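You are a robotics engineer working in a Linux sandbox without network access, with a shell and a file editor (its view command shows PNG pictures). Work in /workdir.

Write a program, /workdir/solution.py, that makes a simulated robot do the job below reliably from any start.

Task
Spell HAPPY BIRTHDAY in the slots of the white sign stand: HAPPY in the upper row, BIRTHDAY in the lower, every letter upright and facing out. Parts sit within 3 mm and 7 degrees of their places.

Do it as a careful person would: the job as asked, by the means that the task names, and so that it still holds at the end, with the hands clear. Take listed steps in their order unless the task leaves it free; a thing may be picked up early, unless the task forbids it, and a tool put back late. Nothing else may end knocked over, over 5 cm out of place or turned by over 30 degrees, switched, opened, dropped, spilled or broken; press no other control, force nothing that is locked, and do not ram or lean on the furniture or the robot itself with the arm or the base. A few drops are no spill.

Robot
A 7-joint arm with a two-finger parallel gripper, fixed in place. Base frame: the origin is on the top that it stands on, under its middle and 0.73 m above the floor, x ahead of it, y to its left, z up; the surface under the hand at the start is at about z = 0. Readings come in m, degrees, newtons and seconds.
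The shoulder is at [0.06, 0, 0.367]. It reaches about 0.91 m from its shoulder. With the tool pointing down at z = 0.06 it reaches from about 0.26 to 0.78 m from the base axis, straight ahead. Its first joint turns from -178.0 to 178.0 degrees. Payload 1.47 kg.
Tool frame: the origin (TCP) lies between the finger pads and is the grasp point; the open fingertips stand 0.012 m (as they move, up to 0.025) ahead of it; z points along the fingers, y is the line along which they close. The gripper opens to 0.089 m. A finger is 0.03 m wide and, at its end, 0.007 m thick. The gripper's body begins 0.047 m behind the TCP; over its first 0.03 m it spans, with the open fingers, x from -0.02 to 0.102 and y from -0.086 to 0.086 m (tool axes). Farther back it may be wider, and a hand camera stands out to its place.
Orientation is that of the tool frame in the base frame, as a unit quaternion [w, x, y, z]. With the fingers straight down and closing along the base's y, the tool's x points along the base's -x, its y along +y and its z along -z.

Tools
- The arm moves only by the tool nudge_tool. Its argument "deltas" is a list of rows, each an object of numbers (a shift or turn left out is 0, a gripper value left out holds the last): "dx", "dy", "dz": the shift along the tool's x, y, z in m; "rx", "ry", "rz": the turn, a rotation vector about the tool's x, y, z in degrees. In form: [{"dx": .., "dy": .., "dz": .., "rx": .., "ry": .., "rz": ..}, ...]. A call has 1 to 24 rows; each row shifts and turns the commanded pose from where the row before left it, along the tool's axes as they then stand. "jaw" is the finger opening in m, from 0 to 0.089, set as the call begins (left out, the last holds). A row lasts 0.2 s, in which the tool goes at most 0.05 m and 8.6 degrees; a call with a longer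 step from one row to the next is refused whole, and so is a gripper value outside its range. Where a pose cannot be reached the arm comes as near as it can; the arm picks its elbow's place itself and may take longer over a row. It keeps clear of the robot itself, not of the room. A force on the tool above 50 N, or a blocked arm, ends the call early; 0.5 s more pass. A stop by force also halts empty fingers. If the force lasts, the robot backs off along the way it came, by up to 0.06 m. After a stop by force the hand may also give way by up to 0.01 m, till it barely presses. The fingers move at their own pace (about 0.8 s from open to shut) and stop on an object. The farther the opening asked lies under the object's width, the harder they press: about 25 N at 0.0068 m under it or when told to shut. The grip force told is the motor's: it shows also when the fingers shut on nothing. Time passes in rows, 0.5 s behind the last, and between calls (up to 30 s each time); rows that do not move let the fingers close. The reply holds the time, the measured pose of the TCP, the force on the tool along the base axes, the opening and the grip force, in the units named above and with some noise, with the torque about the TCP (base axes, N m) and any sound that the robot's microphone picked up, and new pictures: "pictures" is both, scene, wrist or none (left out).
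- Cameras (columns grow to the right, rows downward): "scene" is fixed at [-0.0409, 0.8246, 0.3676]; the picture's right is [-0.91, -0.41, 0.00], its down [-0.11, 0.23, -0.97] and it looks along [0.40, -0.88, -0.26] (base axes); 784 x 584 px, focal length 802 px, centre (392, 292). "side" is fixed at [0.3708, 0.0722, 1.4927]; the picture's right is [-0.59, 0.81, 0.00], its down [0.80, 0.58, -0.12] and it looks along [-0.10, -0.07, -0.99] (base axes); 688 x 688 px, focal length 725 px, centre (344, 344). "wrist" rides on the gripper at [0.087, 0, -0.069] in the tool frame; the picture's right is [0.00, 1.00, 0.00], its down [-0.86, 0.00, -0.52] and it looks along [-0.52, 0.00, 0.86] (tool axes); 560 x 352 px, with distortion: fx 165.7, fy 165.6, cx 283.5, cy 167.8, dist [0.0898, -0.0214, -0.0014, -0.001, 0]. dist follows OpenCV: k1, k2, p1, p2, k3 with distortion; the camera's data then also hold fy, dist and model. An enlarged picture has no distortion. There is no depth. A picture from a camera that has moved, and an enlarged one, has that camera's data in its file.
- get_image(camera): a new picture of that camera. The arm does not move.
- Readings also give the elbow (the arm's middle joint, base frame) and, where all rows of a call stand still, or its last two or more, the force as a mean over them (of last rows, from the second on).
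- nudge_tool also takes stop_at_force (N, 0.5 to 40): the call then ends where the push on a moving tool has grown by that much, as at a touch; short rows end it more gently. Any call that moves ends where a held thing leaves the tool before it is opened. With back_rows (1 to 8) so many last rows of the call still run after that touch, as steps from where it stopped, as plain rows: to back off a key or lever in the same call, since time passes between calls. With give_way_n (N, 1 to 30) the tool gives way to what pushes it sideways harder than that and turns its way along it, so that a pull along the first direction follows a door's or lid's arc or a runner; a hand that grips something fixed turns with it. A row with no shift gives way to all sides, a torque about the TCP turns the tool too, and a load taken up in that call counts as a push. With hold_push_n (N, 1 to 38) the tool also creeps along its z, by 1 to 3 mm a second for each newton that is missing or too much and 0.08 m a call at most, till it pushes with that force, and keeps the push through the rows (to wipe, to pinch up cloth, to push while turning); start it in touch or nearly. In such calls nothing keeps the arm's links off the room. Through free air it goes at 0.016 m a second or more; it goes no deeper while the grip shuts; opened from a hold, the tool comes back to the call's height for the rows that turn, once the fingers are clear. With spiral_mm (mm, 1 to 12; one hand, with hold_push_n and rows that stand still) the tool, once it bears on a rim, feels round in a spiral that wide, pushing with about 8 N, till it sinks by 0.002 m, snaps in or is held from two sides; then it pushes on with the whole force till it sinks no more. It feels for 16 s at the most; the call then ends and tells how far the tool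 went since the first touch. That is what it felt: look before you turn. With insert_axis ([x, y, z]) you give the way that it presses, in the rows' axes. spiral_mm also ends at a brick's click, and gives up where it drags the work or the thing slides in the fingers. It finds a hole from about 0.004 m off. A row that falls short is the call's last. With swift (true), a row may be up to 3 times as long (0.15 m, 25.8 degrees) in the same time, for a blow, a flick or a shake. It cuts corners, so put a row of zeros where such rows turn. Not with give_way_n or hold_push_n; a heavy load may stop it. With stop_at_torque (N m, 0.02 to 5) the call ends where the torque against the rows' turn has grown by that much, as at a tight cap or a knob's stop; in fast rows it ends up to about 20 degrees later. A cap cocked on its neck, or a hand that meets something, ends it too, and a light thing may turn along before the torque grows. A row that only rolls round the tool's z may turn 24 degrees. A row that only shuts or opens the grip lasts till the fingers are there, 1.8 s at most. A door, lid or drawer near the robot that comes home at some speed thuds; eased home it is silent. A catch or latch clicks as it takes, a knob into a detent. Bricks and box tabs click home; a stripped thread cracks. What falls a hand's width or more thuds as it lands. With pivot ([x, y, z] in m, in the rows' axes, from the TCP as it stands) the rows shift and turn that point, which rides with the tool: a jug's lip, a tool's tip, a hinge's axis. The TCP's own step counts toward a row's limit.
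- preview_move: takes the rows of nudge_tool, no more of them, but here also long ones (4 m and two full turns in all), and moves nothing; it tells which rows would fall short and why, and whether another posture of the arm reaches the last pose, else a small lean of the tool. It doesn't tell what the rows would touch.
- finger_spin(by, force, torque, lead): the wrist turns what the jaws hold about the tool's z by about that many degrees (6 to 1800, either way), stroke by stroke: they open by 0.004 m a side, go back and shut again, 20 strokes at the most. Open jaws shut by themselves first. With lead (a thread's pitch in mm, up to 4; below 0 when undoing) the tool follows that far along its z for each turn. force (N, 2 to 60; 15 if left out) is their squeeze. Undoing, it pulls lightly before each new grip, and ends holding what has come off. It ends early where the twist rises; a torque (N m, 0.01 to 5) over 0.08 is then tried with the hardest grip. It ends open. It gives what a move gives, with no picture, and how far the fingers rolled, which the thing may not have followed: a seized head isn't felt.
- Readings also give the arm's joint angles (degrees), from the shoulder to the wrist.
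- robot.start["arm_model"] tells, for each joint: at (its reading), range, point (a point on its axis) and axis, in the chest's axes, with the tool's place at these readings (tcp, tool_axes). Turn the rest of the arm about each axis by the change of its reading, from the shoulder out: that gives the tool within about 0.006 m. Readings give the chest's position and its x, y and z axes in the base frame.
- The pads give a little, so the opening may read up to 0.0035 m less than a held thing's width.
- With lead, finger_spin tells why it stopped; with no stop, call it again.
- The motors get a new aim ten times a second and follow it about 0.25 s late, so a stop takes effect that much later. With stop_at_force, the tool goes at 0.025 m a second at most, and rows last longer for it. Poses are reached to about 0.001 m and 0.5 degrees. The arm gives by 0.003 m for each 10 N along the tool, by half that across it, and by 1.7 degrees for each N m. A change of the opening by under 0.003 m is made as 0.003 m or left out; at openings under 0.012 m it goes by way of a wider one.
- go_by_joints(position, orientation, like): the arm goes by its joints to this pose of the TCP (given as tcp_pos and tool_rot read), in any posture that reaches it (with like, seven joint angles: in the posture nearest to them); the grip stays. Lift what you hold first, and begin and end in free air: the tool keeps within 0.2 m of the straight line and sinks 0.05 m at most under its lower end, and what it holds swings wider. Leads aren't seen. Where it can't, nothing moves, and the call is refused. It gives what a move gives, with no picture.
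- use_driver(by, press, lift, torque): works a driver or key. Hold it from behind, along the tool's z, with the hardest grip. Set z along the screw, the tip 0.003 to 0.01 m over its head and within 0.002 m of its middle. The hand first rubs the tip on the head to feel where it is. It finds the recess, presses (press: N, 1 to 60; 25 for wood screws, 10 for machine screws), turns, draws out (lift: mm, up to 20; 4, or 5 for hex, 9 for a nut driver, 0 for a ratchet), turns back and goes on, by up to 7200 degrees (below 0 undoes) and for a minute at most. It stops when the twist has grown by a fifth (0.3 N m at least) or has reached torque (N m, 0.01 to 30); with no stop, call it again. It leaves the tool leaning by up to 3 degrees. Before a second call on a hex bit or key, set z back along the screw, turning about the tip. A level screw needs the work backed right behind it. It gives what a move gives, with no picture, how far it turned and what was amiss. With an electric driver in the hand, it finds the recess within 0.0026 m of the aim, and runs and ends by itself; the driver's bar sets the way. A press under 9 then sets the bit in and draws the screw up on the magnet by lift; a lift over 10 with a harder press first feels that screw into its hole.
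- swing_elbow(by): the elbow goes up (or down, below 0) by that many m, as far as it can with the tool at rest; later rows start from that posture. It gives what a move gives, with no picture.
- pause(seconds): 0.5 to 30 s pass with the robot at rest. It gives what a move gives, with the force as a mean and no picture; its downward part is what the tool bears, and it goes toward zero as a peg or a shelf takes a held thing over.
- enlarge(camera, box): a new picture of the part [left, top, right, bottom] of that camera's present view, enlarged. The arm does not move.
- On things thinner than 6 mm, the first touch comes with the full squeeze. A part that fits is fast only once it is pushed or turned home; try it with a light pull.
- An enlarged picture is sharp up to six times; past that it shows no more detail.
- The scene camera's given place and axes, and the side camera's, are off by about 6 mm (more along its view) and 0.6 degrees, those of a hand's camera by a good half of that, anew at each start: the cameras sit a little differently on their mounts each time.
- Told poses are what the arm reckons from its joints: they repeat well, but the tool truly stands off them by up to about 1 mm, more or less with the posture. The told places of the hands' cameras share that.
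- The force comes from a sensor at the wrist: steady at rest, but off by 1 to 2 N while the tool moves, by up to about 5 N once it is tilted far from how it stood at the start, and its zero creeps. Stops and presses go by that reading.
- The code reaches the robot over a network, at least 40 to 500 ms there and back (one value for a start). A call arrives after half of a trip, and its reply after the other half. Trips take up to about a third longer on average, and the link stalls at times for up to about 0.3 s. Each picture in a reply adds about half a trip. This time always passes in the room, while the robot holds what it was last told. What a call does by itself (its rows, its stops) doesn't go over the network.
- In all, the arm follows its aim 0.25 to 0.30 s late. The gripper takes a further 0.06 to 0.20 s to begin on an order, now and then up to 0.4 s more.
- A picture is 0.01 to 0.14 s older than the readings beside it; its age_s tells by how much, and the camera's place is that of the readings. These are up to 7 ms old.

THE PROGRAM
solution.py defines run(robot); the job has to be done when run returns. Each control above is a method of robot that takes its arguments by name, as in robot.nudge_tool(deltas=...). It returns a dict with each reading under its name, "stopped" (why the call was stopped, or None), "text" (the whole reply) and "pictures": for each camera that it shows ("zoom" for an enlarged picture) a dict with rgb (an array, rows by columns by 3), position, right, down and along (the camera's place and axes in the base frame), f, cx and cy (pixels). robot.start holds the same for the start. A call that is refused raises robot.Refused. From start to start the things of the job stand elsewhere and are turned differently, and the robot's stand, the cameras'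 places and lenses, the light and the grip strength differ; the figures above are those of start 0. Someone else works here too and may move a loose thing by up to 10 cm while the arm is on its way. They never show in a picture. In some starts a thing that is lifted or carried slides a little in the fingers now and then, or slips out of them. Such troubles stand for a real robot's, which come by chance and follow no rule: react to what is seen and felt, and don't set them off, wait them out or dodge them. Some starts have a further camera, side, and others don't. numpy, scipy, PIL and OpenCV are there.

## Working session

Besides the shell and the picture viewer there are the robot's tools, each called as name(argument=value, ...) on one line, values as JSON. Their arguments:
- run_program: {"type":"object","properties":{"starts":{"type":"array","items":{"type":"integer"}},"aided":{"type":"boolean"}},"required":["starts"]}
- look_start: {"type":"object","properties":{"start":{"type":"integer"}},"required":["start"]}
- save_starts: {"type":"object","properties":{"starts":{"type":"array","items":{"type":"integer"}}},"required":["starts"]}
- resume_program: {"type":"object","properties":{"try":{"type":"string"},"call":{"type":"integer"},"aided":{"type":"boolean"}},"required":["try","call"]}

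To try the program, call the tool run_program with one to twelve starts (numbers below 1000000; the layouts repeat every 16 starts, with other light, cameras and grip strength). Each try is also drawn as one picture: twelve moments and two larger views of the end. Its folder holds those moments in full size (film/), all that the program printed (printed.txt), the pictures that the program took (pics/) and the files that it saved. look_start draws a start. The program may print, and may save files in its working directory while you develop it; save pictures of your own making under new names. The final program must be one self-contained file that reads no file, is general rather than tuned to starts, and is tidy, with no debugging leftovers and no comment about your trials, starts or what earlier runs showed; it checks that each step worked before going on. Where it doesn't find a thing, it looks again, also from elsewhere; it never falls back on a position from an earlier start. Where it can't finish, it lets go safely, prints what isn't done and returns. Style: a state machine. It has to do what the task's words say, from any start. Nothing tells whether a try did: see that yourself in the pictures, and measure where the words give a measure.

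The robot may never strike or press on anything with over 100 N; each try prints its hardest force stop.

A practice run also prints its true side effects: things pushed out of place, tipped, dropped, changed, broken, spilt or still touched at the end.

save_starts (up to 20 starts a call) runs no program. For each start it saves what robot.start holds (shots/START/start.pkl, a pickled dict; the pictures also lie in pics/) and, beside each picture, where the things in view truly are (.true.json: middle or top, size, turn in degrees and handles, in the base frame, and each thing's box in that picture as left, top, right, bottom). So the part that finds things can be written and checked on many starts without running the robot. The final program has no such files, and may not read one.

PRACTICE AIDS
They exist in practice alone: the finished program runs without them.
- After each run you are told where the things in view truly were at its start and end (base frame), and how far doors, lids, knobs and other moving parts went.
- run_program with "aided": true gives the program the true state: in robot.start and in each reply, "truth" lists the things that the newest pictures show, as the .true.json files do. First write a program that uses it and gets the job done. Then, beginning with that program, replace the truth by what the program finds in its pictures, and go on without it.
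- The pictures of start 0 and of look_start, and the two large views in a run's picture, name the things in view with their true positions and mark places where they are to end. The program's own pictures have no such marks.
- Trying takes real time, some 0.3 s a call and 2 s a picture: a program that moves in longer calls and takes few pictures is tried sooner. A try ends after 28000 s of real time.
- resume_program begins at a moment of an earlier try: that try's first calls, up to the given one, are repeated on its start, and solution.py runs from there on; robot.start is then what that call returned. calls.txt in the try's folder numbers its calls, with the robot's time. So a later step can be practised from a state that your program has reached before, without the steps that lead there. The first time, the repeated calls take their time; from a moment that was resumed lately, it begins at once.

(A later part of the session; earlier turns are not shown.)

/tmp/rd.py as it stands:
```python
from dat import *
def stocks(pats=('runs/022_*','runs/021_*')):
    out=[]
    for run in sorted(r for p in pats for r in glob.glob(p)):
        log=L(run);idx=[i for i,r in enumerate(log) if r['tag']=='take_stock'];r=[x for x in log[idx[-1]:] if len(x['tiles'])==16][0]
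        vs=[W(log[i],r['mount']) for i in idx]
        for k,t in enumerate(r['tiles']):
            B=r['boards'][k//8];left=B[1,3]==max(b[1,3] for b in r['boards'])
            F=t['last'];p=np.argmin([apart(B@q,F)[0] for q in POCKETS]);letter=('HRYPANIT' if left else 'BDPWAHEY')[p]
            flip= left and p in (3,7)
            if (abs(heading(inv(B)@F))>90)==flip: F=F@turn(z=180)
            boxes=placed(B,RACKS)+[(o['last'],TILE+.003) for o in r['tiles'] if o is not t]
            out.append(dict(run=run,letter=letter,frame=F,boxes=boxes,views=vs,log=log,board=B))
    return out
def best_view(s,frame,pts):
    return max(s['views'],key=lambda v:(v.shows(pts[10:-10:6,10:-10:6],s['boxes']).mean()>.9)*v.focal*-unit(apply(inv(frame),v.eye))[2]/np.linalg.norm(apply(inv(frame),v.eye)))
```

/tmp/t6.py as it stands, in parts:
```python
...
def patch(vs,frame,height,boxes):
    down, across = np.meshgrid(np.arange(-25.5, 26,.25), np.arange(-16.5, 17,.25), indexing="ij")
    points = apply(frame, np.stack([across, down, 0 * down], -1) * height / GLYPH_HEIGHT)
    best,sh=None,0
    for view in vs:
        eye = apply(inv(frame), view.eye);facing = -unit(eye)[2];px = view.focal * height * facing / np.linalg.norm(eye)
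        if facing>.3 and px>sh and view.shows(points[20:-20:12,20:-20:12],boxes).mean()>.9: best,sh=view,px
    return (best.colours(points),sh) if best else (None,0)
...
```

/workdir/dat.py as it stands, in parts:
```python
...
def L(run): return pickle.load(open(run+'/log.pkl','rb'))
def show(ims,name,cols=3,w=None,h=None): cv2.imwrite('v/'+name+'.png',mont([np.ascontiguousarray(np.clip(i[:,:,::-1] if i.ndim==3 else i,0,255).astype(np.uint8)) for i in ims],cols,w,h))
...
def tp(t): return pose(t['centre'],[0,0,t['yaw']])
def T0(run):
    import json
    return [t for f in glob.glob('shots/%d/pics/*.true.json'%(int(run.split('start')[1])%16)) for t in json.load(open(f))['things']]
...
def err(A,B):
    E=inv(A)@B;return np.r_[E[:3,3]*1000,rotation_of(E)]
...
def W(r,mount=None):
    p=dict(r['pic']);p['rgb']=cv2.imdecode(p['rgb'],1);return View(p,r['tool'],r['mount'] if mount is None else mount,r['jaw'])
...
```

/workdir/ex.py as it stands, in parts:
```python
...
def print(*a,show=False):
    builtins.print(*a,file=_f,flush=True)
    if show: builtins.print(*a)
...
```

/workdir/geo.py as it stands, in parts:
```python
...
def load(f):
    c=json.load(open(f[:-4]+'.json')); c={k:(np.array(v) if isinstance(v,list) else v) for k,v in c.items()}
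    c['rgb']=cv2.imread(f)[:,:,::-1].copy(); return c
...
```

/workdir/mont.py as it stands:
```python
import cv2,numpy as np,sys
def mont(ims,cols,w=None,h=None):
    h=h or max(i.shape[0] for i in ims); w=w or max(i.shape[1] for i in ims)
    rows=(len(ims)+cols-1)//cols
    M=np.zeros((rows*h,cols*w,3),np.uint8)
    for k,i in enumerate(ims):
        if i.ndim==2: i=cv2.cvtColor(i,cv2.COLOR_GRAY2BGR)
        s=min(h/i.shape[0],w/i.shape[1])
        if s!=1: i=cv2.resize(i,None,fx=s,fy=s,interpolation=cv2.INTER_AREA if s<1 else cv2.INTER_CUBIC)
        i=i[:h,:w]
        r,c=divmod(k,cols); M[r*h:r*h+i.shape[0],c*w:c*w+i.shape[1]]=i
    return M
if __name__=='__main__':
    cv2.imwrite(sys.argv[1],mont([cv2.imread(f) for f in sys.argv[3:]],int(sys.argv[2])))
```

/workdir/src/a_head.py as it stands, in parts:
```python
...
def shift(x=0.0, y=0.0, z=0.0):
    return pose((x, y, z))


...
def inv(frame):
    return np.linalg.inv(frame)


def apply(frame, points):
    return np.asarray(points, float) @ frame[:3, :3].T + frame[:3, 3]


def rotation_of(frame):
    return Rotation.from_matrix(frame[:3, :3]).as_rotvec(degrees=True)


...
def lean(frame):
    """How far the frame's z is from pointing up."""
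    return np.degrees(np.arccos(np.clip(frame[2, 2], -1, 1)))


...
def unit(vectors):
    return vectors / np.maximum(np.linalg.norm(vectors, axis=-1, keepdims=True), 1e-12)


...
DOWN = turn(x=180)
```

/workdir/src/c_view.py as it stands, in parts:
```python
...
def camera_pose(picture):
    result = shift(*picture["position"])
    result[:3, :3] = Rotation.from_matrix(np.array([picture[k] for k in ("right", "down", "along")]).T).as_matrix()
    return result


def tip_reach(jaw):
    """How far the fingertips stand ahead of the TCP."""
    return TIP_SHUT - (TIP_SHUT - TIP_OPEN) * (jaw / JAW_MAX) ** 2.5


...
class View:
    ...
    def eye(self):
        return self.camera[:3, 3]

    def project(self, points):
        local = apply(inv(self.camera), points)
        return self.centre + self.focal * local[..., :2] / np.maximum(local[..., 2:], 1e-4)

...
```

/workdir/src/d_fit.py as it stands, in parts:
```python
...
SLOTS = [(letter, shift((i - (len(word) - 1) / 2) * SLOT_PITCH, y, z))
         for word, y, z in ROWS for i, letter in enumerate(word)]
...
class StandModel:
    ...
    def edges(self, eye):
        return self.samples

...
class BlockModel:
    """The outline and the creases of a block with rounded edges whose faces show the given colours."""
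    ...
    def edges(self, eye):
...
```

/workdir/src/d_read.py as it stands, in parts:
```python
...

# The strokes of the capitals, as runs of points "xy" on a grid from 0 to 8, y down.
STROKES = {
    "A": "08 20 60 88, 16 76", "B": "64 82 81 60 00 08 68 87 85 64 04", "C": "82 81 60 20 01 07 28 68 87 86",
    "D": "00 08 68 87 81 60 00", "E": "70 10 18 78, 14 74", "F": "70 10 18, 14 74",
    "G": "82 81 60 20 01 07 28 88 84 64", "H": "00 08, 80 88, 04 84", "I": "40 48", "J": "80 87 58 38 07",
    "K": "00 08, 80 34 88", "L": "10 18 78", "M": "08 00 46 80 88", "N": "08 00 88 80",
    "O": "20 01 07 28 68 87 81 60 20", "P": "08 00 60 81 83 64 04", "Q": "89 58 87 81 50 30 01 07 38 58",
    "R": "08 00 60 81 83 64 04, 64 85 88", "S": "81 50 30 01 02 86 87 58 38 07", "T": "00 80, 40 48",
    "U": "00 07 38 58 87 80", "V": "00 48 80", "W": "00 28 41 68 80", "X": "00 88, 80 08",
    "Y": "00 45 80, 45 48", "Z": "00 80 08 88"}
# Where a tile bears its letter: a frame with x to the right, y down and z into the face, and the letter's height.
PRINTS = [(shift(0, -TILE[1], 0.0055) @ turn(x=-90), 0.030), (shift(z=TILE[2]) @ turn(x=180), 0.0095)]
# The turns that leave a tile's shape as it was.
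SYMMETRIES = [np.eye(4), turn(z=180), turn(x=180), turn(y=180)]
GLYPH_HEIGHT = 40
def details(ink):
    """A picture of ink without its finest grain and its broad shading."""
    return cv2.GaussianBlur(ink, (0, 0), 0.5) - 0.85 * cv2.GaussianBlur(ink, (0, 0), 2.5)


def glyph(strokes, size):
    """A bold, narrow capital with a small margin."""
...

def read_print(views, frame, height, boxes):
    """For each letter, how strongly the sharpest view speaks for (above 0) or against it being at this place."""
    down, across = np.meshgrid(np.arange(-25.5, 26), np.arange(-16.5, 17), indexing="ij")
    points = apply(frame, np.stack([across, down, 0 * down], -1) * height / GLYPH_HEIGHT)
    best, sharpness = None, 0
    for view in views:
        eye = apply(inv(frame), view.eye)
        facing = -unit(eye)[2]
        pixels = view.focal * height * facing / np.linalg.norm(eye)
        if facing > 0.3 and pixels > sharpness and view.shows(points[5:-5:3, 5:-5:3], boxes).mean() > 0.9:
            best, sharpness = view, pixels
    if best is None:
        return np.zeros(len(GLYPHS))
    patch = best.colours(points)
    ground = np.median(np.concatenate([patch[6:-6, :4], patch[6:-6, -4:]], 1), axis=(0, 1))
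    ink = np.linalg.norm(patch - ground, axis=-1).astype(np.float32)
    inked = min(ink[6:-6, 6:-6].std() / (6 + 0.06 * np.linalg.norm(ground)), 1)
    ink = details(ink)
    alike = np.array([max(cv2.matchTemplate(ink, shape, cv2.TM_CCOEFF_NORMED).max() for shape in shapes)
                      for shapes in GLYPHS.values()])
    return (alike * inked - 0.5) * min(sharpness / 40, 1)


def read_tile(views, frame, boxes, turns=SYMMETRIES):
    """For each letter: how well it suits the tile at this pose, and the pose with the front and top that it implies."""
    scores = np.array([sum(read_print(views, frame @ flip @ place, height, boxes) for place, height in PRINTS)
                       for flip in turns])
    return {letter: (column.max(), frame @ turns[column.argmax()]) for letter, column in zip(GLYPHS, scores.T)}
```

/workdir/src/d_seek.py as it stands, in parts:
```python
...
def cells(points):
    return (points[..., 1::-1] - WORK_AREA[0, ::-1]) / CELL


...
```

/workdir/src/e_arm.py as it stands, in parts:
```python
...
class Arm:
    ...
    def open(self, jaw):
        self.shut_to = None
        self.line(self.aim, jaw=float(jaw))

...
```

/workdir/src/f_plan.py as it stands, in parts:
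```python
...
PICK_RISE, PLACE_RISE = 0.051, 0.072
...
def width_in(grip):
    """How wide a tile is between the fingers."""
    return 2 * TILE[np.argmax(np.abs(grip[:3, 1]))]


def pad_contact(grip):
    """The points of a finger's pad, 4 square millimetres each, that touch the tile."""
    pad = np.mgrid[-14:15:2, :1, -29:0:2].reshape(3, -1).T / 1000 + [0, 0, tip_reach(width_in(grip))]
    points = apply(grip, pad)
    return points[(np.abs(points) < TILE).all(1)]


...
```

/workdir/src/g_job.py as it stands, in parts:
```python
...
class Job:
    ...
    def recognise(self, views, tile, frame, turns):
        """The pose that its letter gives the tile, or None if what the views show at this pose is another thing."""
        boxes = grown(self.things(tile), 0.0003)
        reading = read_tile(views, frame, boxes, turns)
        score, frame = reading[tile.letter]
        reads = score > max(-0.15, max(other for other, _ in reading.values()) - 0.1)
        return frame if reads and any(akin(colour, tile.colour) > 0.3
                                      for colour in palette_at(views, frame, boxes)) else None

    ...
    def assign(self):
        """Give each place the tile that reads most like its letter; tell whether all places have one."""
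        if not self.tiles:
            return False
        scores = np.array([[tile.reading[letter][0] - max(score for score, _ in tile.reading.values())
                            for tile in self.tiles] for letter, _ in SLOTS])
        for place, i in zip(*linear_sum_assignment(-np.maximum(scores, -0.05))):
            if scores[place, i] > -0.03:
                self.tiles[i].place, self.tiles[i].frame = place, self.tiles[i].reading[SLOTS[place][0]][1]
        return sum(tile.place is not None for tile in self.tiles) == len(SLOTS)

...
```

View /workdir/v/mean.png

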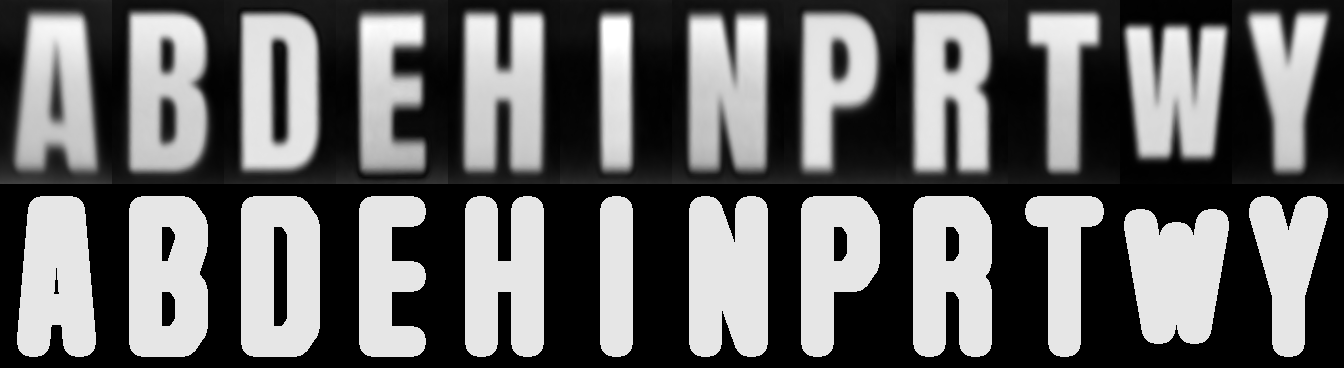

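```bash
cd /workdir && cat > /tmp/g.py <<'E'
STROKES = {
    "A": "08 30 50 88, 36 56", "B": "04 64 83 81 60 00 08 68 87 85 64 04", "C": "82 81 60 20 01 07 28 68 87 86",
    "D": "00 08 68 87 81 60 00", "E": "70 10 18 78, 24 64", "F": "70 10 18, 24 64",
    "G": "82 81 60 20 01 07 28 88 84 74", "H": "00 08, 80 88, 04 84", "I": "40 48", "J": "80 87 58 38 07",
    "K": "00 08, 80 34 88", "L": "10 18 78", "M": "08 00 46 80 88", "N": "08 00 88 80",
    "O": "40 20 01 07 28 68 87 81 60 40", "P": "08 00 60 81 83 64 04", "Q": "89 58 87 81 50 30 01 07 38 58",
    "R": "08 00 60 81 83 64 04, 04 64 85 88", "S": "82 81 50 30 01 02 86 87 58 38 07 06", "T": "10 70, 40 48",
    "U": "00 07 38 58 87 80", "V": "00 48 80", "W": "00 28 40 68 80", "X": "00 88, 80 08",
    "Y": "00 45 48, 80 45 48", "Z": "00 80 08 88"}
PEN={}
def glyph_fine(strokes,size,pen=29):
    fine = np.zeros((184, 112), np.float32)
    runs = [(np.array([[int(digit) for digit in point] for point in run.split()]) - 4) * size + [55.5, 91.5] for run in strokes.split(",")]
    low, high = (np.rint(np.concatenate(runs).min(0) - pen/2).astype(int), np.rint(np.concatenate(runs).max(0) + pen/2).astype(int))
    for run in runs:
        run[[0,-1]] += 10*unit(run[[0,-1]]-run[[1,-2]])
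        cv2.polylines(fine, [np.rint(run).astype(np.int32)], False, 1, pen)
    out=np.zeros_like(fine);out[low[1]:high[1]+1,low[0]:high[0]+1]=fine[low[1]:high[1]+1,low[0]:high[0]+1]
    return out
E
python3 - <<'E'
from dat import *
exec(open('/tmp/g.py').read())
M=pickle.load(open('/tmp/M.pkl','rb'));tm=[]
def small(f): return details(cv2.GaussianBlur(cv2.resize(f,None,fx=.25,fy=.25,interpolation=cv2.INTER_AREA),(0,0),.7))
def sm(f): return np.pad(details(cv2.resize(f.astype(np.float32),None,fx=.25,fy=.25,interpolation=cv2.INTER_AREA)),2,mode='edge')
for l in sorted(M):
    res=[(cv2.matchTemplate(sm(M[l]),small(glyph_fine(STROKES[l],(w,h),pen)),cv2.TM_CCOEFF_NORMED).max(),w,h,pen) for w in np.arange(5.2,10.5,.3) for h in (13,13.5,14,16,16.5,17) for pen in (20,22,24,26,28,30,32)]
    b=max(res);print(l,np.array(b),max(r[0] for r in res if abs(r[1]-6.1)<.01 and r[2]==16 and r[3]==30).round(3));tm.append(glyph_fine(STROKES[l],b[1:3],b[3])*230)
show([np.dstack([i]*3) for i in [M[l]*230 for l in sorted(M)]+tm+[glyph_fine(STROKES[l],(6.1,16),30)*230 for l in 'CFGJKLOQSUVX']],'mean',12)
E
```

```text
A [ 0.84  7.3  16.   30.  ] 0.779
B [ 0.94  5.8  16.5  30.  ] 0.924
D [ 0.98  5.8  16.   28.  ] 0.957
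E [ 0.96  5.5  16.   30.  ] 0.924
H [ 0.96  5.8  16.   30.  ] 0.953
I [ 0.98 10.3  16.   30.  ] 0.975
N [ 0.95  5.8  16.   30.  ] 0.943
P [ 0.98  5.8  16.   28.  ] 0.944
R [ 0.96  5.5  16.5  30.  ] 0.908
T [ 0.98  6.4  16.   30.  ] 0.98
W [ 0.9  9.7 13.5 26. ] 0.319
Y [ 0.98  5.8  16.   30.  ] 0.964
```

View /workdir/v/mean.png

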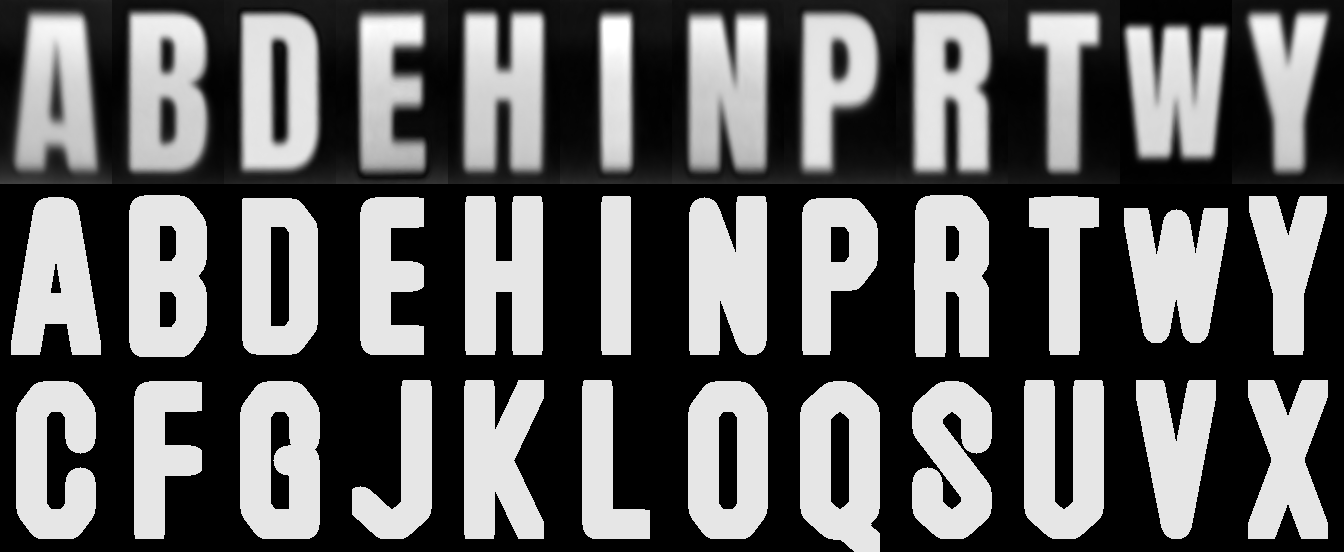

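```bash
cd /workdir && python3 - <<'E'
s=open('src/d_read.py').read()
a=s.index('# The strokes of the capitals');b=s.index('# Where a tile bears')
s=s[:a]+'''# The strokes of the capitals, as runs of points "xy" on a grid from 0 to 8, y down.
STROKES = {
    "A": "08 20, 88 60, 36 56, 40 41", "B": "00 08, 00 60 81 83 64 04, 08 68 87 85 64 04",
    "C": "82 81 60 20 01 07 28 68 87", "D": "00 08, 00 60 81 87 68 08", "E": "10 18, 10 70, 18 78, 14 74",
    "F": "10 18, 10 70, 14 74", "G": "81 60 20 01 07 28 88 85 75", "H": "00 08, 80 88, 04 84", "I": "40 48",
    "J": "80 87 68 28 07 06", "K": "00 08, 80 34 88", "L": "10 18, 18 78", "M": "00 08, 80 88, 10 48 70",
    "N": "00 08, 80 88, 00 88", "O": "40 20 01 07 28 68 87 81 60 40", "P": "00 08, 00 60 81 83 64 04",
    "Q": "89 58 87 81 60 20 01 07 28 58", "R": "00 08, 00 60 81 83 64 04, 04 64 85 88",
    "S": "81 60 20 01 02 86 87 68 28 07", "T": "10 70, 40 48", "U": "00 07 28 68 87 80", "V": "00 48, 80 48",
    "W": "00 28, 28 40, 40 68, 68 80", "X": "00 88, 80 08", "Y": "00 45 48, 80 45 48", "Z": "00 80, 80 08, 08 88"}
# The grid's steps across and down, and the width of the strokes, for the letters that differ from the rest.
BUILDS = {"A": (6.8, 16.5, 26), "M": (9.7, 13.5, 26), "W": (9.7, 13.5, 24), "T": (6.4, 16, 30)}
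USUAL_BUILD = (5.8, 16, 29)
'''+s[b:]
a=s.index('def glyph');b=s.index('def read_print')
s=s[:a]+'''def glyph(letter, stretch):
    """A bold, narrow capital with a small margin."""
    across, down, pen = BUILDS.get(letter, USUAL_BUILD)
    runs = [(np.array([[int(digit) for digit in point] for point in run.split()]) - 4) * [across, down * stretch]
            + [55.5, 91.5] for run in STROKES[letter].split(",")]
    top, bottom = np.rint(91.5 + np.array([-1, 1]) * (4 * down * stretch + pen / 2)).astype(int)
    left, right = np.rint(np.percentile(np.concatenate(runs)[:, 0], (0, 100)) + [-pen / 2, pen / 2]).astype(int)
    ink, box = np.zeros((2, 184, 112), np.float32)
    for run in runs:
        run[[0, -1]] += 10 * unit(run[[0, -1]] - run[[1, -2]])
        cv2.polylines(ink, [np.rint(run).astype(np.int32)], False, 1, pen)
    box[top:bottom + 1, left:right + 1] = 1
    return details(cv2.GaussianBlur(cv2.resize(ink * box, None, fx=0.25, fy=0.25, interpolation=cv2.INTER_AREA),
                                    (0, 0), 0.7))


GLYPHS = {letter: [glyph(letter, stretch) for stretch in (0.95, 1, 1.05)] for letter in STROKES}


'''+s[b:]
open('src/d_read.py','w').write(s)
E
cat > /tmp/ev.py <<'E'
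exec(open('/tmp/rd.py').read())
import collections
S=stocks();R=collections.defaultdict(list)
for s in S:
    rd=read_tile(s['views'],s['frame'],s['boxes'],SYMMETRIES[:2]);l=s['letter']
    o=max((v[0],k) for k,v in rd.items() if k!=l);need=max((v[0],k) for k,v in rd.items() if k!=l and k in 'HAPYBIRTD')
    back=read_tile(s['views'],s['frame'],s['boxes'],SYMMETRIES[1:2])[l][0]
    R[l].append((rd[l][0],rd[l][0]-o[0],o[1],rd[l][0]-need[0],need[1],rd[l][0]-back,s['run'][-9:]))
for l in sorted(R):
    r=R[l];print(l,'score min %.2f med %.2f'%(min(x[0] for x in r),np.median([x[0] for x in r])),'margin',[(round(float(x[1]),3),x[2]) for x in sorted(r,key=lambda x:x[1])[:2]],'med %.2f'%np.median([x[1] for x in r]),'vs needed',[(round(float(x[3]),3),x[4],x[6]) for x in sorted(r,key=lambda x:x[3])[:1]],'flip %.2f'%min(x[5] for x in r))
show([np.dstack([128+GLYPHS[l][1]*250]*3) for l in GLYPHS],'mean',13,112,184)
E
python3 - < /tmp/ev.py
```

```text
A score min 0.13 med 0.39 margin [(0.072, 'R'), (0.152, 'R')] med 0.18 vs needed [(0.072, 'R', '21_start3')] flip 0.39
B score min 0.46 med 0.56 margin [(0.018, 'D'), (0.029, 'D')] med 0.04 vs needed [(0.018, 'D', '2_start26')] flip 0.40
D score min 0.55 med 0.63 margin [(0.018, 'O'), (0.02, 'O')] med 0.04 vs needed [(0.081, 'B', '2_start30')] flip 0.48
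E score min 0.44 med 0.47 margin [(0.068, 'F'), (0.069, 'F')] med 0.08 vs needed [(0.218, 'P', '2_start22')] flip 0.49
H score min 0.38 med 0.51 margin [(0.056, 'N'), (0.059, 'N')] med 0.08 vs needed [(0.068, 'R', '2_start18')] flip 0.29
I score min 0.50 med 0.54 margin [(0.189, 'L'), (0.223, 'L')] med 0.26 vs needed [(0.247, 'T', '2_start18')] flip 0.78
N score min 0.21 med 0.49 margin [(0.022, 'H'), (0.079, 'H')] med 0.09 vs needed [(0.022, 'H', '21_start3')] flip 0.74
P score min 0.31 med 0.47 margin [(0.098, 'F'), (0.101, 'F')] med 0.14 vs needed [(0.126, 'R', '21_start3')] flip 0.53
R score min 0.55 med 0.59 margin [(0.07, 'B'), (0.083, 'B')] med 0.09 vs needed [(0.07, 'B', '2_start22')] flip 0.75
T score min 0.22 med 0.63 margin [(0.232, 'Y'), (0.238, 'I')] med 0.29 vs needed [(0.232, 'Y', '21_start3')] flip 0.69
W score min 0.38 med 0.41 margin [(0.32, 'M'), (0.474, 'V')] med 0.57 vs needed [(0.388, 'A', '2_start26')] flip 0.40
Y score min 0.34 med 0.54 margin [(0.069, 'V'), (0.077, 'V')] med 0.14 vs needed [(0.18, 'T', '21_start8')] flip 0.45
```

View /workdir/v/mean.png

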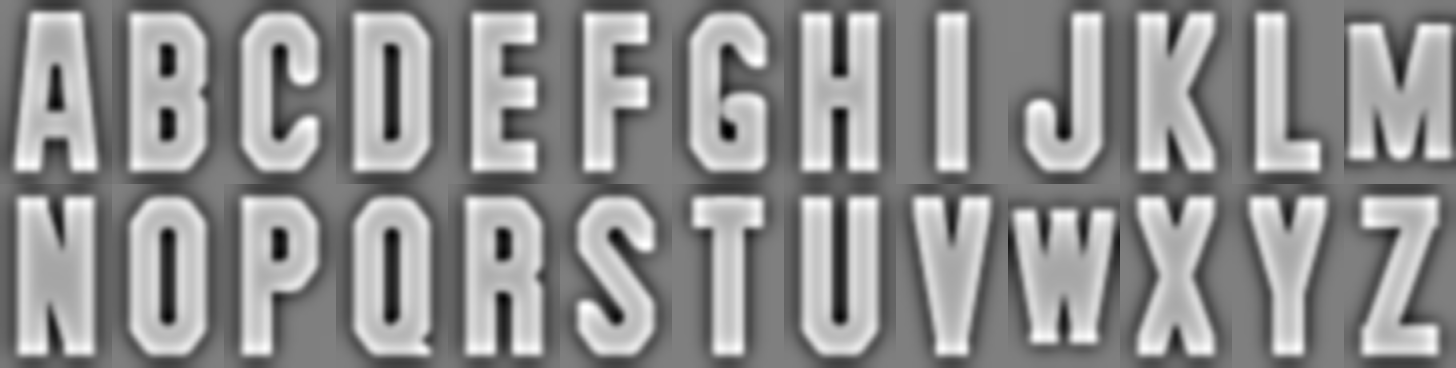

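```bash
cd /workdir && python3 - <<'E'
s=open('src/d_read.py').read()
s=s.replace('np.arange(-25.5, 26), np.arange(-16.5, 17)','np.arange(-27.5, 28), np.arange(-17.5, 18)')
s=s.replace('points[5:-5:3, 5:-5:3]','points[7:-7:3, 6:-6:3]')
s=s.replace('np.concatenate([patch[6:-6, :4], patch[6:-6, -4:]], 1)','np.concatenate([patch[8:-8, 1:5], patch[8:-8, -5:-1]], 1)')
s=s.replace('ink[6:-6, 6:-6].std()','ink[8:-8, 7:-7].std()')
s=s.replace('''    alike = np.array([max(cv2.matchTemplate(ink, shape, cv2.TM_CCOEFF_NORMED).max() for shape in shapes)
                      for shapes in GLYPHS.values()])
''','''    alike = np.array([max(peak(cv2.matchTemplate(ink, shape, cv2.TM_CCOEFF_NORMED)) for shape in shapes)
                      for shapes in GLYPHS.values()])
''')
s=s.replace('''def read_print''','''def peak(values):
    """The highest value on or between the cells."""
    return cv2.resize(values, None, fx=5, fy=5, interpolation=cv2.INTER_LANCZOS4).max()


def read_print''')
open('src/d_read.py','w').write(s)
E
python3 - < /tmp/ev.py; sed 's/^S=stocks()/del PRINTS[1]\nS=stocks()/' /tmp/ev.py | python3 - | grep -E '^(B|D|H|N|A)'
```

```text
A score min 0.26 med 0.40 margin [(0.11, 'R'), (0.154, 'R')] med 0.18 vs needed [(0.11, 'R', '21_start3')] flip 0.39
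B score min 0.48 med 0.59 margin [(0.029, 'D'), (0.037, 'D')] med 0.05 vs needed [(0.029, 'D', '2_start26')] flip 0.42
D score min 0.56 med 0.65 margin [(0.022, 'O'), (0.027, 'O')] med 0.04 vs needed [(0.086, 'B', '2_start30')] flip 0.49
E score min 0.45 med 0.50 margin [(0.07, 'F'), (0.078, 'F')] med 0.09 vs needed [(0.223, 'P', '2_start26')] flip 0.49
H score min 0.44 med 0.52 margin [(0.057, 'N'), (0.063, 'N')] med 0.08 vs needed [(0.072, 'R', '2_start18')] flip 0.29
I score min 0.51 med 0.55 margin [(0.152, 'L'), (0.156, 'L')] med 0.17 vs needed [(0.242, 'T', '2_start30')] flip 0.74
N score min 0.26 med 0.50 margin [(0.019, 'H'), (0.08, 'H')] med 0.09 vs needed [(0.019, 'H', '21_start3')] flip 0.68
P score min 0.31 med 0.50 margin [(0.101, 'F'), (0.114, 'F')] med 0.15 vs needed [(0.125, 'R', '21_start3')] flip 0.57
R score min 0.58 med 0.61 margin [(0.075, 'B'), (0.086, 'B')] med 0.09 vs needed [(0.075, 'B', '2_start22')] flip 0.73
T score min 0.29 med 0.65 margin [(0.241, 'Y'), (0.241, 'I')] med 0.29 vs needed [(0.241, 'Y', '21_start3')] flip 0.67
W score min 0.40 med 0.44 margin [(0.346, 'Y'), (0.349, 'M')] med 0.41 vs needed [(0.346, 'Y', '2_start29')] flip 0.42
Y score min 0.36 med 0.55 margin [(0.069, 'V'), (0.08, 'V')] med 0.14 vs needed [(0.194, 'T', '21_start8')] flip 0.47
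A score min 0.21 med 0.25 margin [(0.081, 'R'), (0.093, 'Q')] med 0.11 vs needed [(0.081, 'R', '21_start3')] flip 0.24
B score min 0.38 med 0.43 margin [(0.027, 'D'), (0.027, 'D')] med 0.03 vs needed [(0.027, 'D', '2_start26')] flip 0.41
D score min 0.46 med 0.47 margin [(0.032, 'O'), (0.037, 'O')] med 0.04 vs needed [(0.068, 'B', '2_start22')] flip 0.48
H score min 0.29 med 0.37 margin [(0.043, 'N'), (0.047, 'N')] med 0.06 vs needed [(0.057, 'R', '2_start18')] flip 0.29
N score min 0.28 med 0.31 margin [(0.053, 'H'), (0.06, 'H')] med 0.06 vs needed [(0.053, 'H', '2_start18')] flip 0.68
```

```bash
cd /workdir && sed -n 28,36p runs/021_start3/calls.txt | cut -c1-330; python3 - <<'E'
from dat import *
log=L('runs/021_start3');r=log[21];ims=[]
T=[tp(t) for t in T0('runs/021_start3')[:15] if 'letter' in t['name'] and t['centre'][1]>0]
for i in range(13,17):
    v=W(log[i],r['mount']);im=v.image.copy()
    for F in T:
        s=BlockModel([]).edges(apply(inv(F),v.eye))
        for u in v.project(apply(F,s[:,0]))-.5: cv2.circle(im,(int(u[0]*16),int(u[1]*16)),14,(255,0,255),-1,cv2.LINE_8,4)
    ims.append(im);print(log[i]['tool'][:3,3],err(v.camera,camera_pose(log[i]['pic'])),log[i]['pic'].get('age_s'))
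show(ims,'a',2)
E
```

```text
28 54.8 s go_by_joints
29 55.0 s enlarge
30 55.3 s enlarge
31 59.2 s go_by_joints
32 63.0 s go_by_joints
33 65.2 s go_by_joints
34 65.7 s enlarge
35 66.0 s enlarge
36 73.1 s go_by_joints
[0.41 0.14 0.2 ] [-0.61  1.74  0.97  0.38 -0.12 -0.18] 0.105
[0.41 0.14 0.2 ] [-0.61  1.67  0.9   0.38 -0.14 -0.16] 0.101
[0.24 0.14 0.2 ] [-2.14  1.18  0.81  0.41 -0.09 -0.04] 0.111
[0.24 0.14 0.2 ] [-2.14  1.18  0.81  0.4  -0.08 -0.04] 0.097
```

View /workdir/v/a.png

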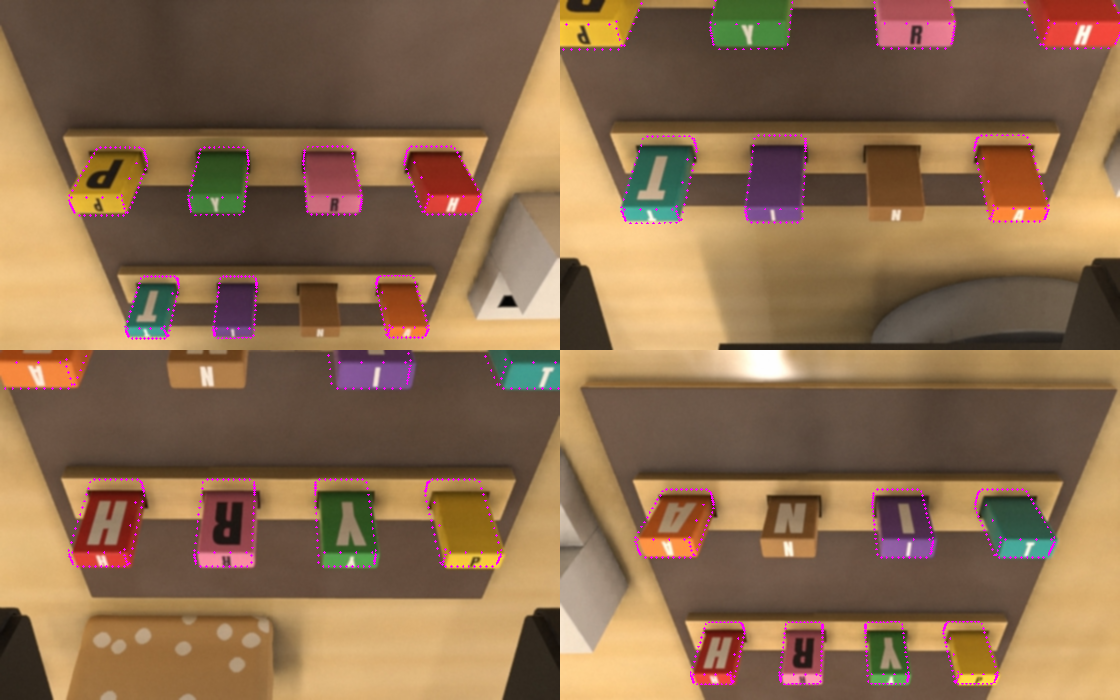

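```bash
cd /workdir && python3 - <<'E'
from dat import *
import collections
for run in sorted(glob.glob('runs/021_*'))+['runs/022_start16']:
    log=L(run);D=np.array([err(r['tool'],camera_pose(r['pic'])) for r in log if 0]+[np.r_[(inv(r['tool'])@camera_pose(r['pic']))[:3,3]*1000] for r in log]);D-=np.median(D,0)
    n=np.linalg.norm(D,axis=1);by=collections.defaultdict(list)
    for r,x in zip(log,n): by[r['tag']].append(x)
    print(run,{k:np.percentile(v,[50,90,100]).round(1).tolist() for k,v in by.items()})
print(log[0]['pic'].keys(),log[0]['pic']['position'],log[0]['pic']['right'],log[0]['tool'])
E
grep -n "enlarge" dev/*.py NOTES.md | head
```

```text
runs/021_start11 {'survey': [0.8, 1.0, 1.4], 'take_stock': [0.9, 1.2, 1.4], 'pick': [0.6, 1.2, 1.6], 'insert': [0.5, 1.2, 1.4], 'check': [0.5, 1.0, 1.4], 'search': [0.7, 1.1, 1.5], 'examine': [0.8, 1.2, 1.6], 'put_down': [0.7, 1.1, 1.4], 'inspect': [0.8, 1.0, 1.0]}
runs/021_start12 {'survey': [1.4, 1.6, 1.6], 'take_stock': [1.2, 1.6, 1.7], 'pick': [1.0, 1.6, 1.8], 'search': [1.2, 1.5, 1.9], 'examine': [1.2, 1.5, 1.8], 'put_down': [1.4, 1.6, 1.7], 'insert': [0.8, 1.5, 2.0], 'check': [0.9, 1.6, 1.8], 'inspect': [1.3, 1.4, 1.5]}
runs/021_start3 {'survey': [1.2, 1.6, 1.8], 'take_stock': [1.1, 1.7, 1.7], 'pick': [1.1, 1.5, 1.8], 'search': [1.0, 1.5, 1.8], 'examine': [1.1, 1.5, 2.0], 'put_down': [1.2, 1.4, 1.5], 'insert': [1.2, 1.6, 1.9], 'check': [1.2, 1.7, 1.8], 'inspect': [1.3, 1.5, 1.8]}
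runs/021_start8 {'survey': [0.8, 1.2, 1.3], 'take_stock': [0.9, 1.4, 1.5], 'pick': [0.8, 1.2, 1.5], 'search': [0.8, 1.2, 1.5], 'examine': [0.8, 1.1, 2.0], 'put_down': [0.9, 1.0, 1.9], 'insert': [0.8, 1.1, 1.1], 'check': [0.9, 1.0, 1.0], 'inspect': [0.7, 1.1, 1.2]}
runs/022_start16 {'survey': [0.9, 1.2, 1.2], 'take_stock': [1.4, 1.5, 1.5]}
dict_keys(['position', 'right', 'down', 'along', 'f', 'cx', 'cy', 'age_s', 'rgb']) [ 0.28 -0.39  0.48] [-0.87 -0.49  0.  ] [[ 0.46 -0.87  0.18  0.25]
 [-0.81 -0.49 -0.31 -0.34]
 [ 0.36  0.   -0.93  0.38]
 [ 0.    0.    0.    1.  ]]
dev/log.py:18:            if name=='enlarge':
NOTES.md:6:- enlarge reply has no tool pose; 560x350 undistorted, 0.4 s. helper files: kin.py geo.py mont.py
```

```bash
cd /workdir; python3 - <<'E'
from dat import *
np.set_printoptions(precision=2)
for run in sorted(glob.glob('runs/021_*')):
    log=L(run);A=np.concatenate([np.c_[r['tool'][:3,:3],np.eye(3)] for r in log]);b=np.concatenate([np.array(r['pic']['position'])-r['tool'][:3,3] for r in log])
    x=np.linalg.lstsq(A,b,rcond=None)[0];res=(A@x-b).reshape(-1,3)*1000;print(run,x*1000,res.std(0),np.abs(res).max(0))
    R=np.array([rotation_of(inv(inv(log[0]['tool'])@camera_pose(log[0]['pic']))@inv(r['tool'])@camera_pose(r['pic'])) for r in log]);print(R.std(0))
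print([repr(x) for x in log[5]['pic']['position']],log[5]['tool'][:3,3].tolist())
E
```

```text
runs/021_start11 [ 86.67   0.02 -69.35  -0.64   0.33   0.07] [0.22 0.23 0.21] [0.96 0.61 0.69]
[0.09 0.08 0.06]
runs/021_start12 [ 86.68   0.   -69.32   0.52  -0.96   0.14] [0.19 0.2  0.19] [0.53 0.59 0.57]
[0.08 0.08 0.06]
runs/021_start3 [ 86.64  -0.   -69.37  -0.68  -0.87   0.12] [0.24 0.29 0.26] [0.87 0.94 0.97]
[0.07 0.07 0.07]
runs/021_start8 [ 86.68   0.02 -69.19  -0.33   0.68   0.23] [0.27 0.27 0.24] [1.26 1.27 1.09]
[0.06 0.07 0.07]
['np.float64(0.4599)', 'np.float64(0.2931)', 'np.float64(0.3962)'] [0.4152, 0.2596, 0.3]
```

```bash
cd /workdir && python3 - <<'E'
s=open('src/g_job.py').read()
a=s.index("        scores = np.array([[tile.reading[letter][0] - max");b=s.index("                self.tiles[i].place, self.tiles[i].frame")
s=s[:a]+'''        leads = np.array([[lead(tile.reading, letter) for tile in self.tiles] for letter, _ in SLOTS])
        for place, i in zip(*linear_sum_assignment(-np.maximum(leads, -0.05))):
            if leads[place, i] > -0.02:
'''+s[b:]
s=s.replace('''        reads = score > max(-0.15, max(other for other, _ in reading.values()) - 0.1)
''','''        reads = score > -0.15 and lead(reading, tile.letter) > -0.1
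''')
open('src/g_job.py','w').write(s)
s=open('src/d_read.py').read()
s+='''

def lead(reading, letter):
    """By how much a letter suits a tile better than any other."""
    return reading[letter][0] - max(score for other, (score, _) in reading.items() if other != letter)
'''
open('src/d_read.py','w').write(s)
E
grep -n "PICK 6\|PICK 9\|!!" runs/021_start12/log.txt | head -30; awk '/!! 307/{f=1} {a[NR]=$0} f&&!d{for(i=NR-9;i<=NR;i++)print a[i];d=1;n=NR} d&&NR>n&&NR<n+22' runs/021_start12/log.txt | cut -c1-200
```

```text
129:252 t 441.0 PICK 6 [-54. -14.  -3. 157.  -1.  37.  39.]
140:301 t 526.8 PICK 6 [-71.  26.   4. 110.   5.  50.  42.]
142:  !! 307 pick 6 Setback the A was not gripped [ 0.31 -0.41  0.03]
149:320 t 573.1 PICK 6 [-71.  27.   4. 110.   6.  50.  42.]
151:  !! 326 pick 6 Setback the A was not gripped [ 0.31 -0.41  0.03]
158:339 t 613.7 PICK 6 [-71.  27.   4. 110.   5.  50.  41.]
160:  !! 345 pick 6 Setback the A was not gripped [ 0.31 -0.41  0.04]
183:380 t 689.6 PICK 6 [-71.  26.   4. 110.   6.  50.  41.]
185:  !! 386 pick 6 Setback the A was not gripped [ 0.31 -0.41  0.04]
192:399 t 729.3 PICK 6 [-70.  26.   3. 110.   6.  49.  42.]
194:  !! 405 pick 6 Setback the A was not gripped [ 0.31 -0.41  0.04]
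201:418 t 771.6 PICK 6 [-67.  25.  -2. 112.   9.  48.  44.]
204:  !! 422 pick 6 Setback the fingers cannot get down to the tile [ 0.28 -0.42  0.04]
211:436 t 813.9 PICK 6 [-67.  25.  -2. 112.   9.  48.  43.]
223:462 t 865.8 PICK 6 [ 42.  11.  -7. 133.  -8.  41. -49.]
237:491 t 921.4 PICK 6 [ 19.  14.  -4. 130.   9.  43.  37.]
300:649 t 1201.5 PICK 9 [-32. -21.  -0. 163.  -0.  38.  63.]
311:711 t 1317.1 PICK 9 [ -34.   -8.    2.  158. -163.  -28.  -85.]
323:740 t 1380.2 PICK 9 [ 31.  16.   0. 125.  -6.  46. -26.]
260 t 454.5 CHOOSE 6 [-73.  22.  -2. 112.   6.  43.  16.]
260 t 454.5 SEARCH 6 [-73.  22.  -2. 112.   6.  43.  16.]
    fit 95 sign 4 sup 0.98 moved [-2.9  1.4  0.   0.   0.   0.7] vs truth [-0.8 -0.4  0.   0.   0.  -0.3] 0
289 t 494.0 EXAMINE 6 [-88. -32.  27. 167.  29.  39. 130.]
    fit 99 letter 4 sup 0.95 moved [ 0.2 -0.6  0.1 -0.  -0.4  0.4] vs truth [-0.5  0.6 -0.2] lean 90/90
    fit 101 letter 6 sup 0.88 moved [-0.   0.1  0.  -0.3  0.2  0.1] vs truth [-0.5  0.6 -0.2] lean 90/90
301 t 526.8 CHOOSE 6 [-71.  26.   4. 110.   5.  50.  42.]
301 t 526.8 PICK 6 [-71.  26.   4. 110.   5.  50.  42.]
    fit 102 letter 1 sup 0.97 moved [-0.1  0.1  0.3  0.4  0.1  0.5] vs truth [-0.5  0.3 -0.3] lean 90/90
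  !! 307 pick 6 Setback the A was not gripped [ 0.31 -0.41  0.03]
307 t 546.6 BACK_OFF 6 [-50.  36.  -7. 123.  14.  21. 153.]
308 t 549.0 CHOOSE 6 [-46.  14. -13. 124.   5.  42. 160.]
308 t 549.0 EXAMINE 6 [-46.  14. -13. 124.   5.  42. 160.]
    fit 106 letter 4 sup 0.99 moved [ 0.1 -0.5  0.1 -0.1 -0.7 -0.6] vs truth [-0.3  0.8 -0.2] lean 90/90
    fit 108 letter 6 sup 0.98 moved [ 0.1 -0.  -0.  -0.   0.1 -0.1] vs truth [-0.4  0.9 -0.2] lean 90/90
320 t 573.1 CHOOSE 6 [-71.  27.   4. 110.   6.  50.  42.]
320 t 573.1 PICK 6 [-71.  27.   4. 110.   6.  50.  42.]
    fit 109 letter 1 sup 0.97 moved [ 0.4  0.9 -0.3 -0.1  0.  -0.3] vs truth [-0.6  1.4 -1.1] lean 90/90
  !! 326 pick 6 Setback the A was not gripped [ 0.31 -0.41  0.03]
326 t 590.3 BACK_OFF 6 [-58.  36.  -1. 123.   2.  21. -17.]
327 t 592.9 CHOOSE 6 [-56.  14.  -2. 124.   1.  42. -16.]
327 t 592.9 EXAMINE 6 [-56.  14.  -2. 124.   1.  42. -16.]
    fit 113 letter 4 sup 1.00 moved [ 0.1 -0.5  0.1  0.2 -0.5 -1.4] vs truth [ 0.5  0.8 -0.2] lean 90/90
    fit 115 letter 6 sup 0.94 moved [ 0.1  0.1 -0.1  0.2  0.   0.1] vs truth [ 0.4  0.6 -0.1] lean 90/90
339 t 613.7 CHOOSE 6 [-71.  27.   4. 110.   5.  50.  41.]
339 t 613.7 PICK 6 [-71.  27.   4. 110.   5.  50.  41.]
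    fit 116 letter 1 sup 0.93 moved [ 0.  -0.1  0.1  0.6  0.3 -0.2] vs truth [ 0.3  0.6 -0. ] lean 89/90
  !! 345 pick 6 Setback the A was not gripped [ 0.31 -0.41  0.04]
345 t 631.7 BACK_OFF 6 [-39.  43. -20. 109.  13.  45. 158.]
346 t 634.1 CHOOSE 6 [-33.  25. -27. 109.   7.  63. 160.]
346 t 634.1 PICK 7 [-33.  25. -27. 109.   7.  63. 160.]
```

```bash
cd /workdir && sed -n '303,309p;324,327p' runs/021_start12/calls.txt | cut -c1-200; python3 - <<'E'
from dat import *
ims=[]
for run,ids in (('runs/021_start12',(102,109,116)),('runs/021_start8',None)):
    log=L(run)
    if ids is None: ids=[i for i,r in enumerate(log) if r['tag']=='pick' and 240<r['n']<290];print(ids)
    for i in ids:
        r=log[i];t=[t for t in r['tiles'] if t['place']==r['place']][0];F=t['frame'];print(i,r['jaw'],'tile',F[:3,3],lean(F),'grip',err(F,shift(z=-PICK_RISE)@r['tool']),'tool lean',lean(r['tool']@DOWN));ims.append(W(r).image)
        tool=shift(z=-PICK_RISE)@r['tool'];g=inv(F)@tool;print('   width',width_in(g),len(pad_contact(g)),'tips z',apply(tool,[[x,0,tip_reach(width_in(g))] for x in (-.015,.015)])[:,2]*1000)
show(ims,'a',3)
E
```

```text
303 544.2 s nudge_tool
304 545.4 s nudge_tool
305 546.6 s nudge_tool
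306 549.0 s nudge_tool
307 553.6 s go_by_joints
308 553.7 s enlarge
309 556.1 s go_by_joints
324 590.3 s nudge_tool
325 592.9 s nudge_tool
326 594.0 s go_by_joints
327 594.1 s enlarge
102 0.0669 tile [ 0.3  -0.41  0.01] 90.28998283311542 grip [ -7.8  -17.93   3.67 -89.29  15.61  15.61] tool lean 0.6682812370880178
   width 0.052 55 tips z [10.96 11.23]
109 0.0664 tile [ 0.3  -0.41  0.01] 89.88125426155834 grip [  -7.88  -18.09    3.62  -20.52 -116.35 -116.61] tool lean 0.25623588222592725
   width 0.052 55 tips z [11.3  11.29]
116 0.0664 tile [ 0.3  -0.41  0.01] 89.65286549152181 grip [ -5.98 -22.03   2.54 -91.18  27.45   3.75] tool lean 15.090124480459343
   width 0.052 35 tips z [12.13 19.94]
[87, 94, 101, 102]
87 0.0668 tile [0.31 0.44 0.01] 90.35179383309786 grip [  0.16 -18.41   0.65 -88.85  15.39  15.69] tool lean 0.25633869575635515
   width 0.052 75 tips z [2.93 3.06]
94 0.0664 tile [0.31 0.44 0.01] 89.3293503626095 grip [  -0.56  -17.82   -0.39  -20.72 -116.38 -116.79] tool lean 0.8340588659301095
   width 0.052 75 tips z [2.08 2.31]
101 0.0664 tile [0.31 0.44 0.01] 90.42134642049288 grip [  5.2  -21.42  -2.03 -85.92   3.65  26.99] tool lean 15.040674112373996
   width 0.052 40 tips z [10.52  2.74]
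102 0.0336 tile [0.29 0.69 0.03] 0.605843048296831 grip [ -1.52  -0.31  24.39  -0.11 171.82  -0.31] tool lean 8.7657875527881
   width 0.012 186 tips z [36.86 32.29]
```

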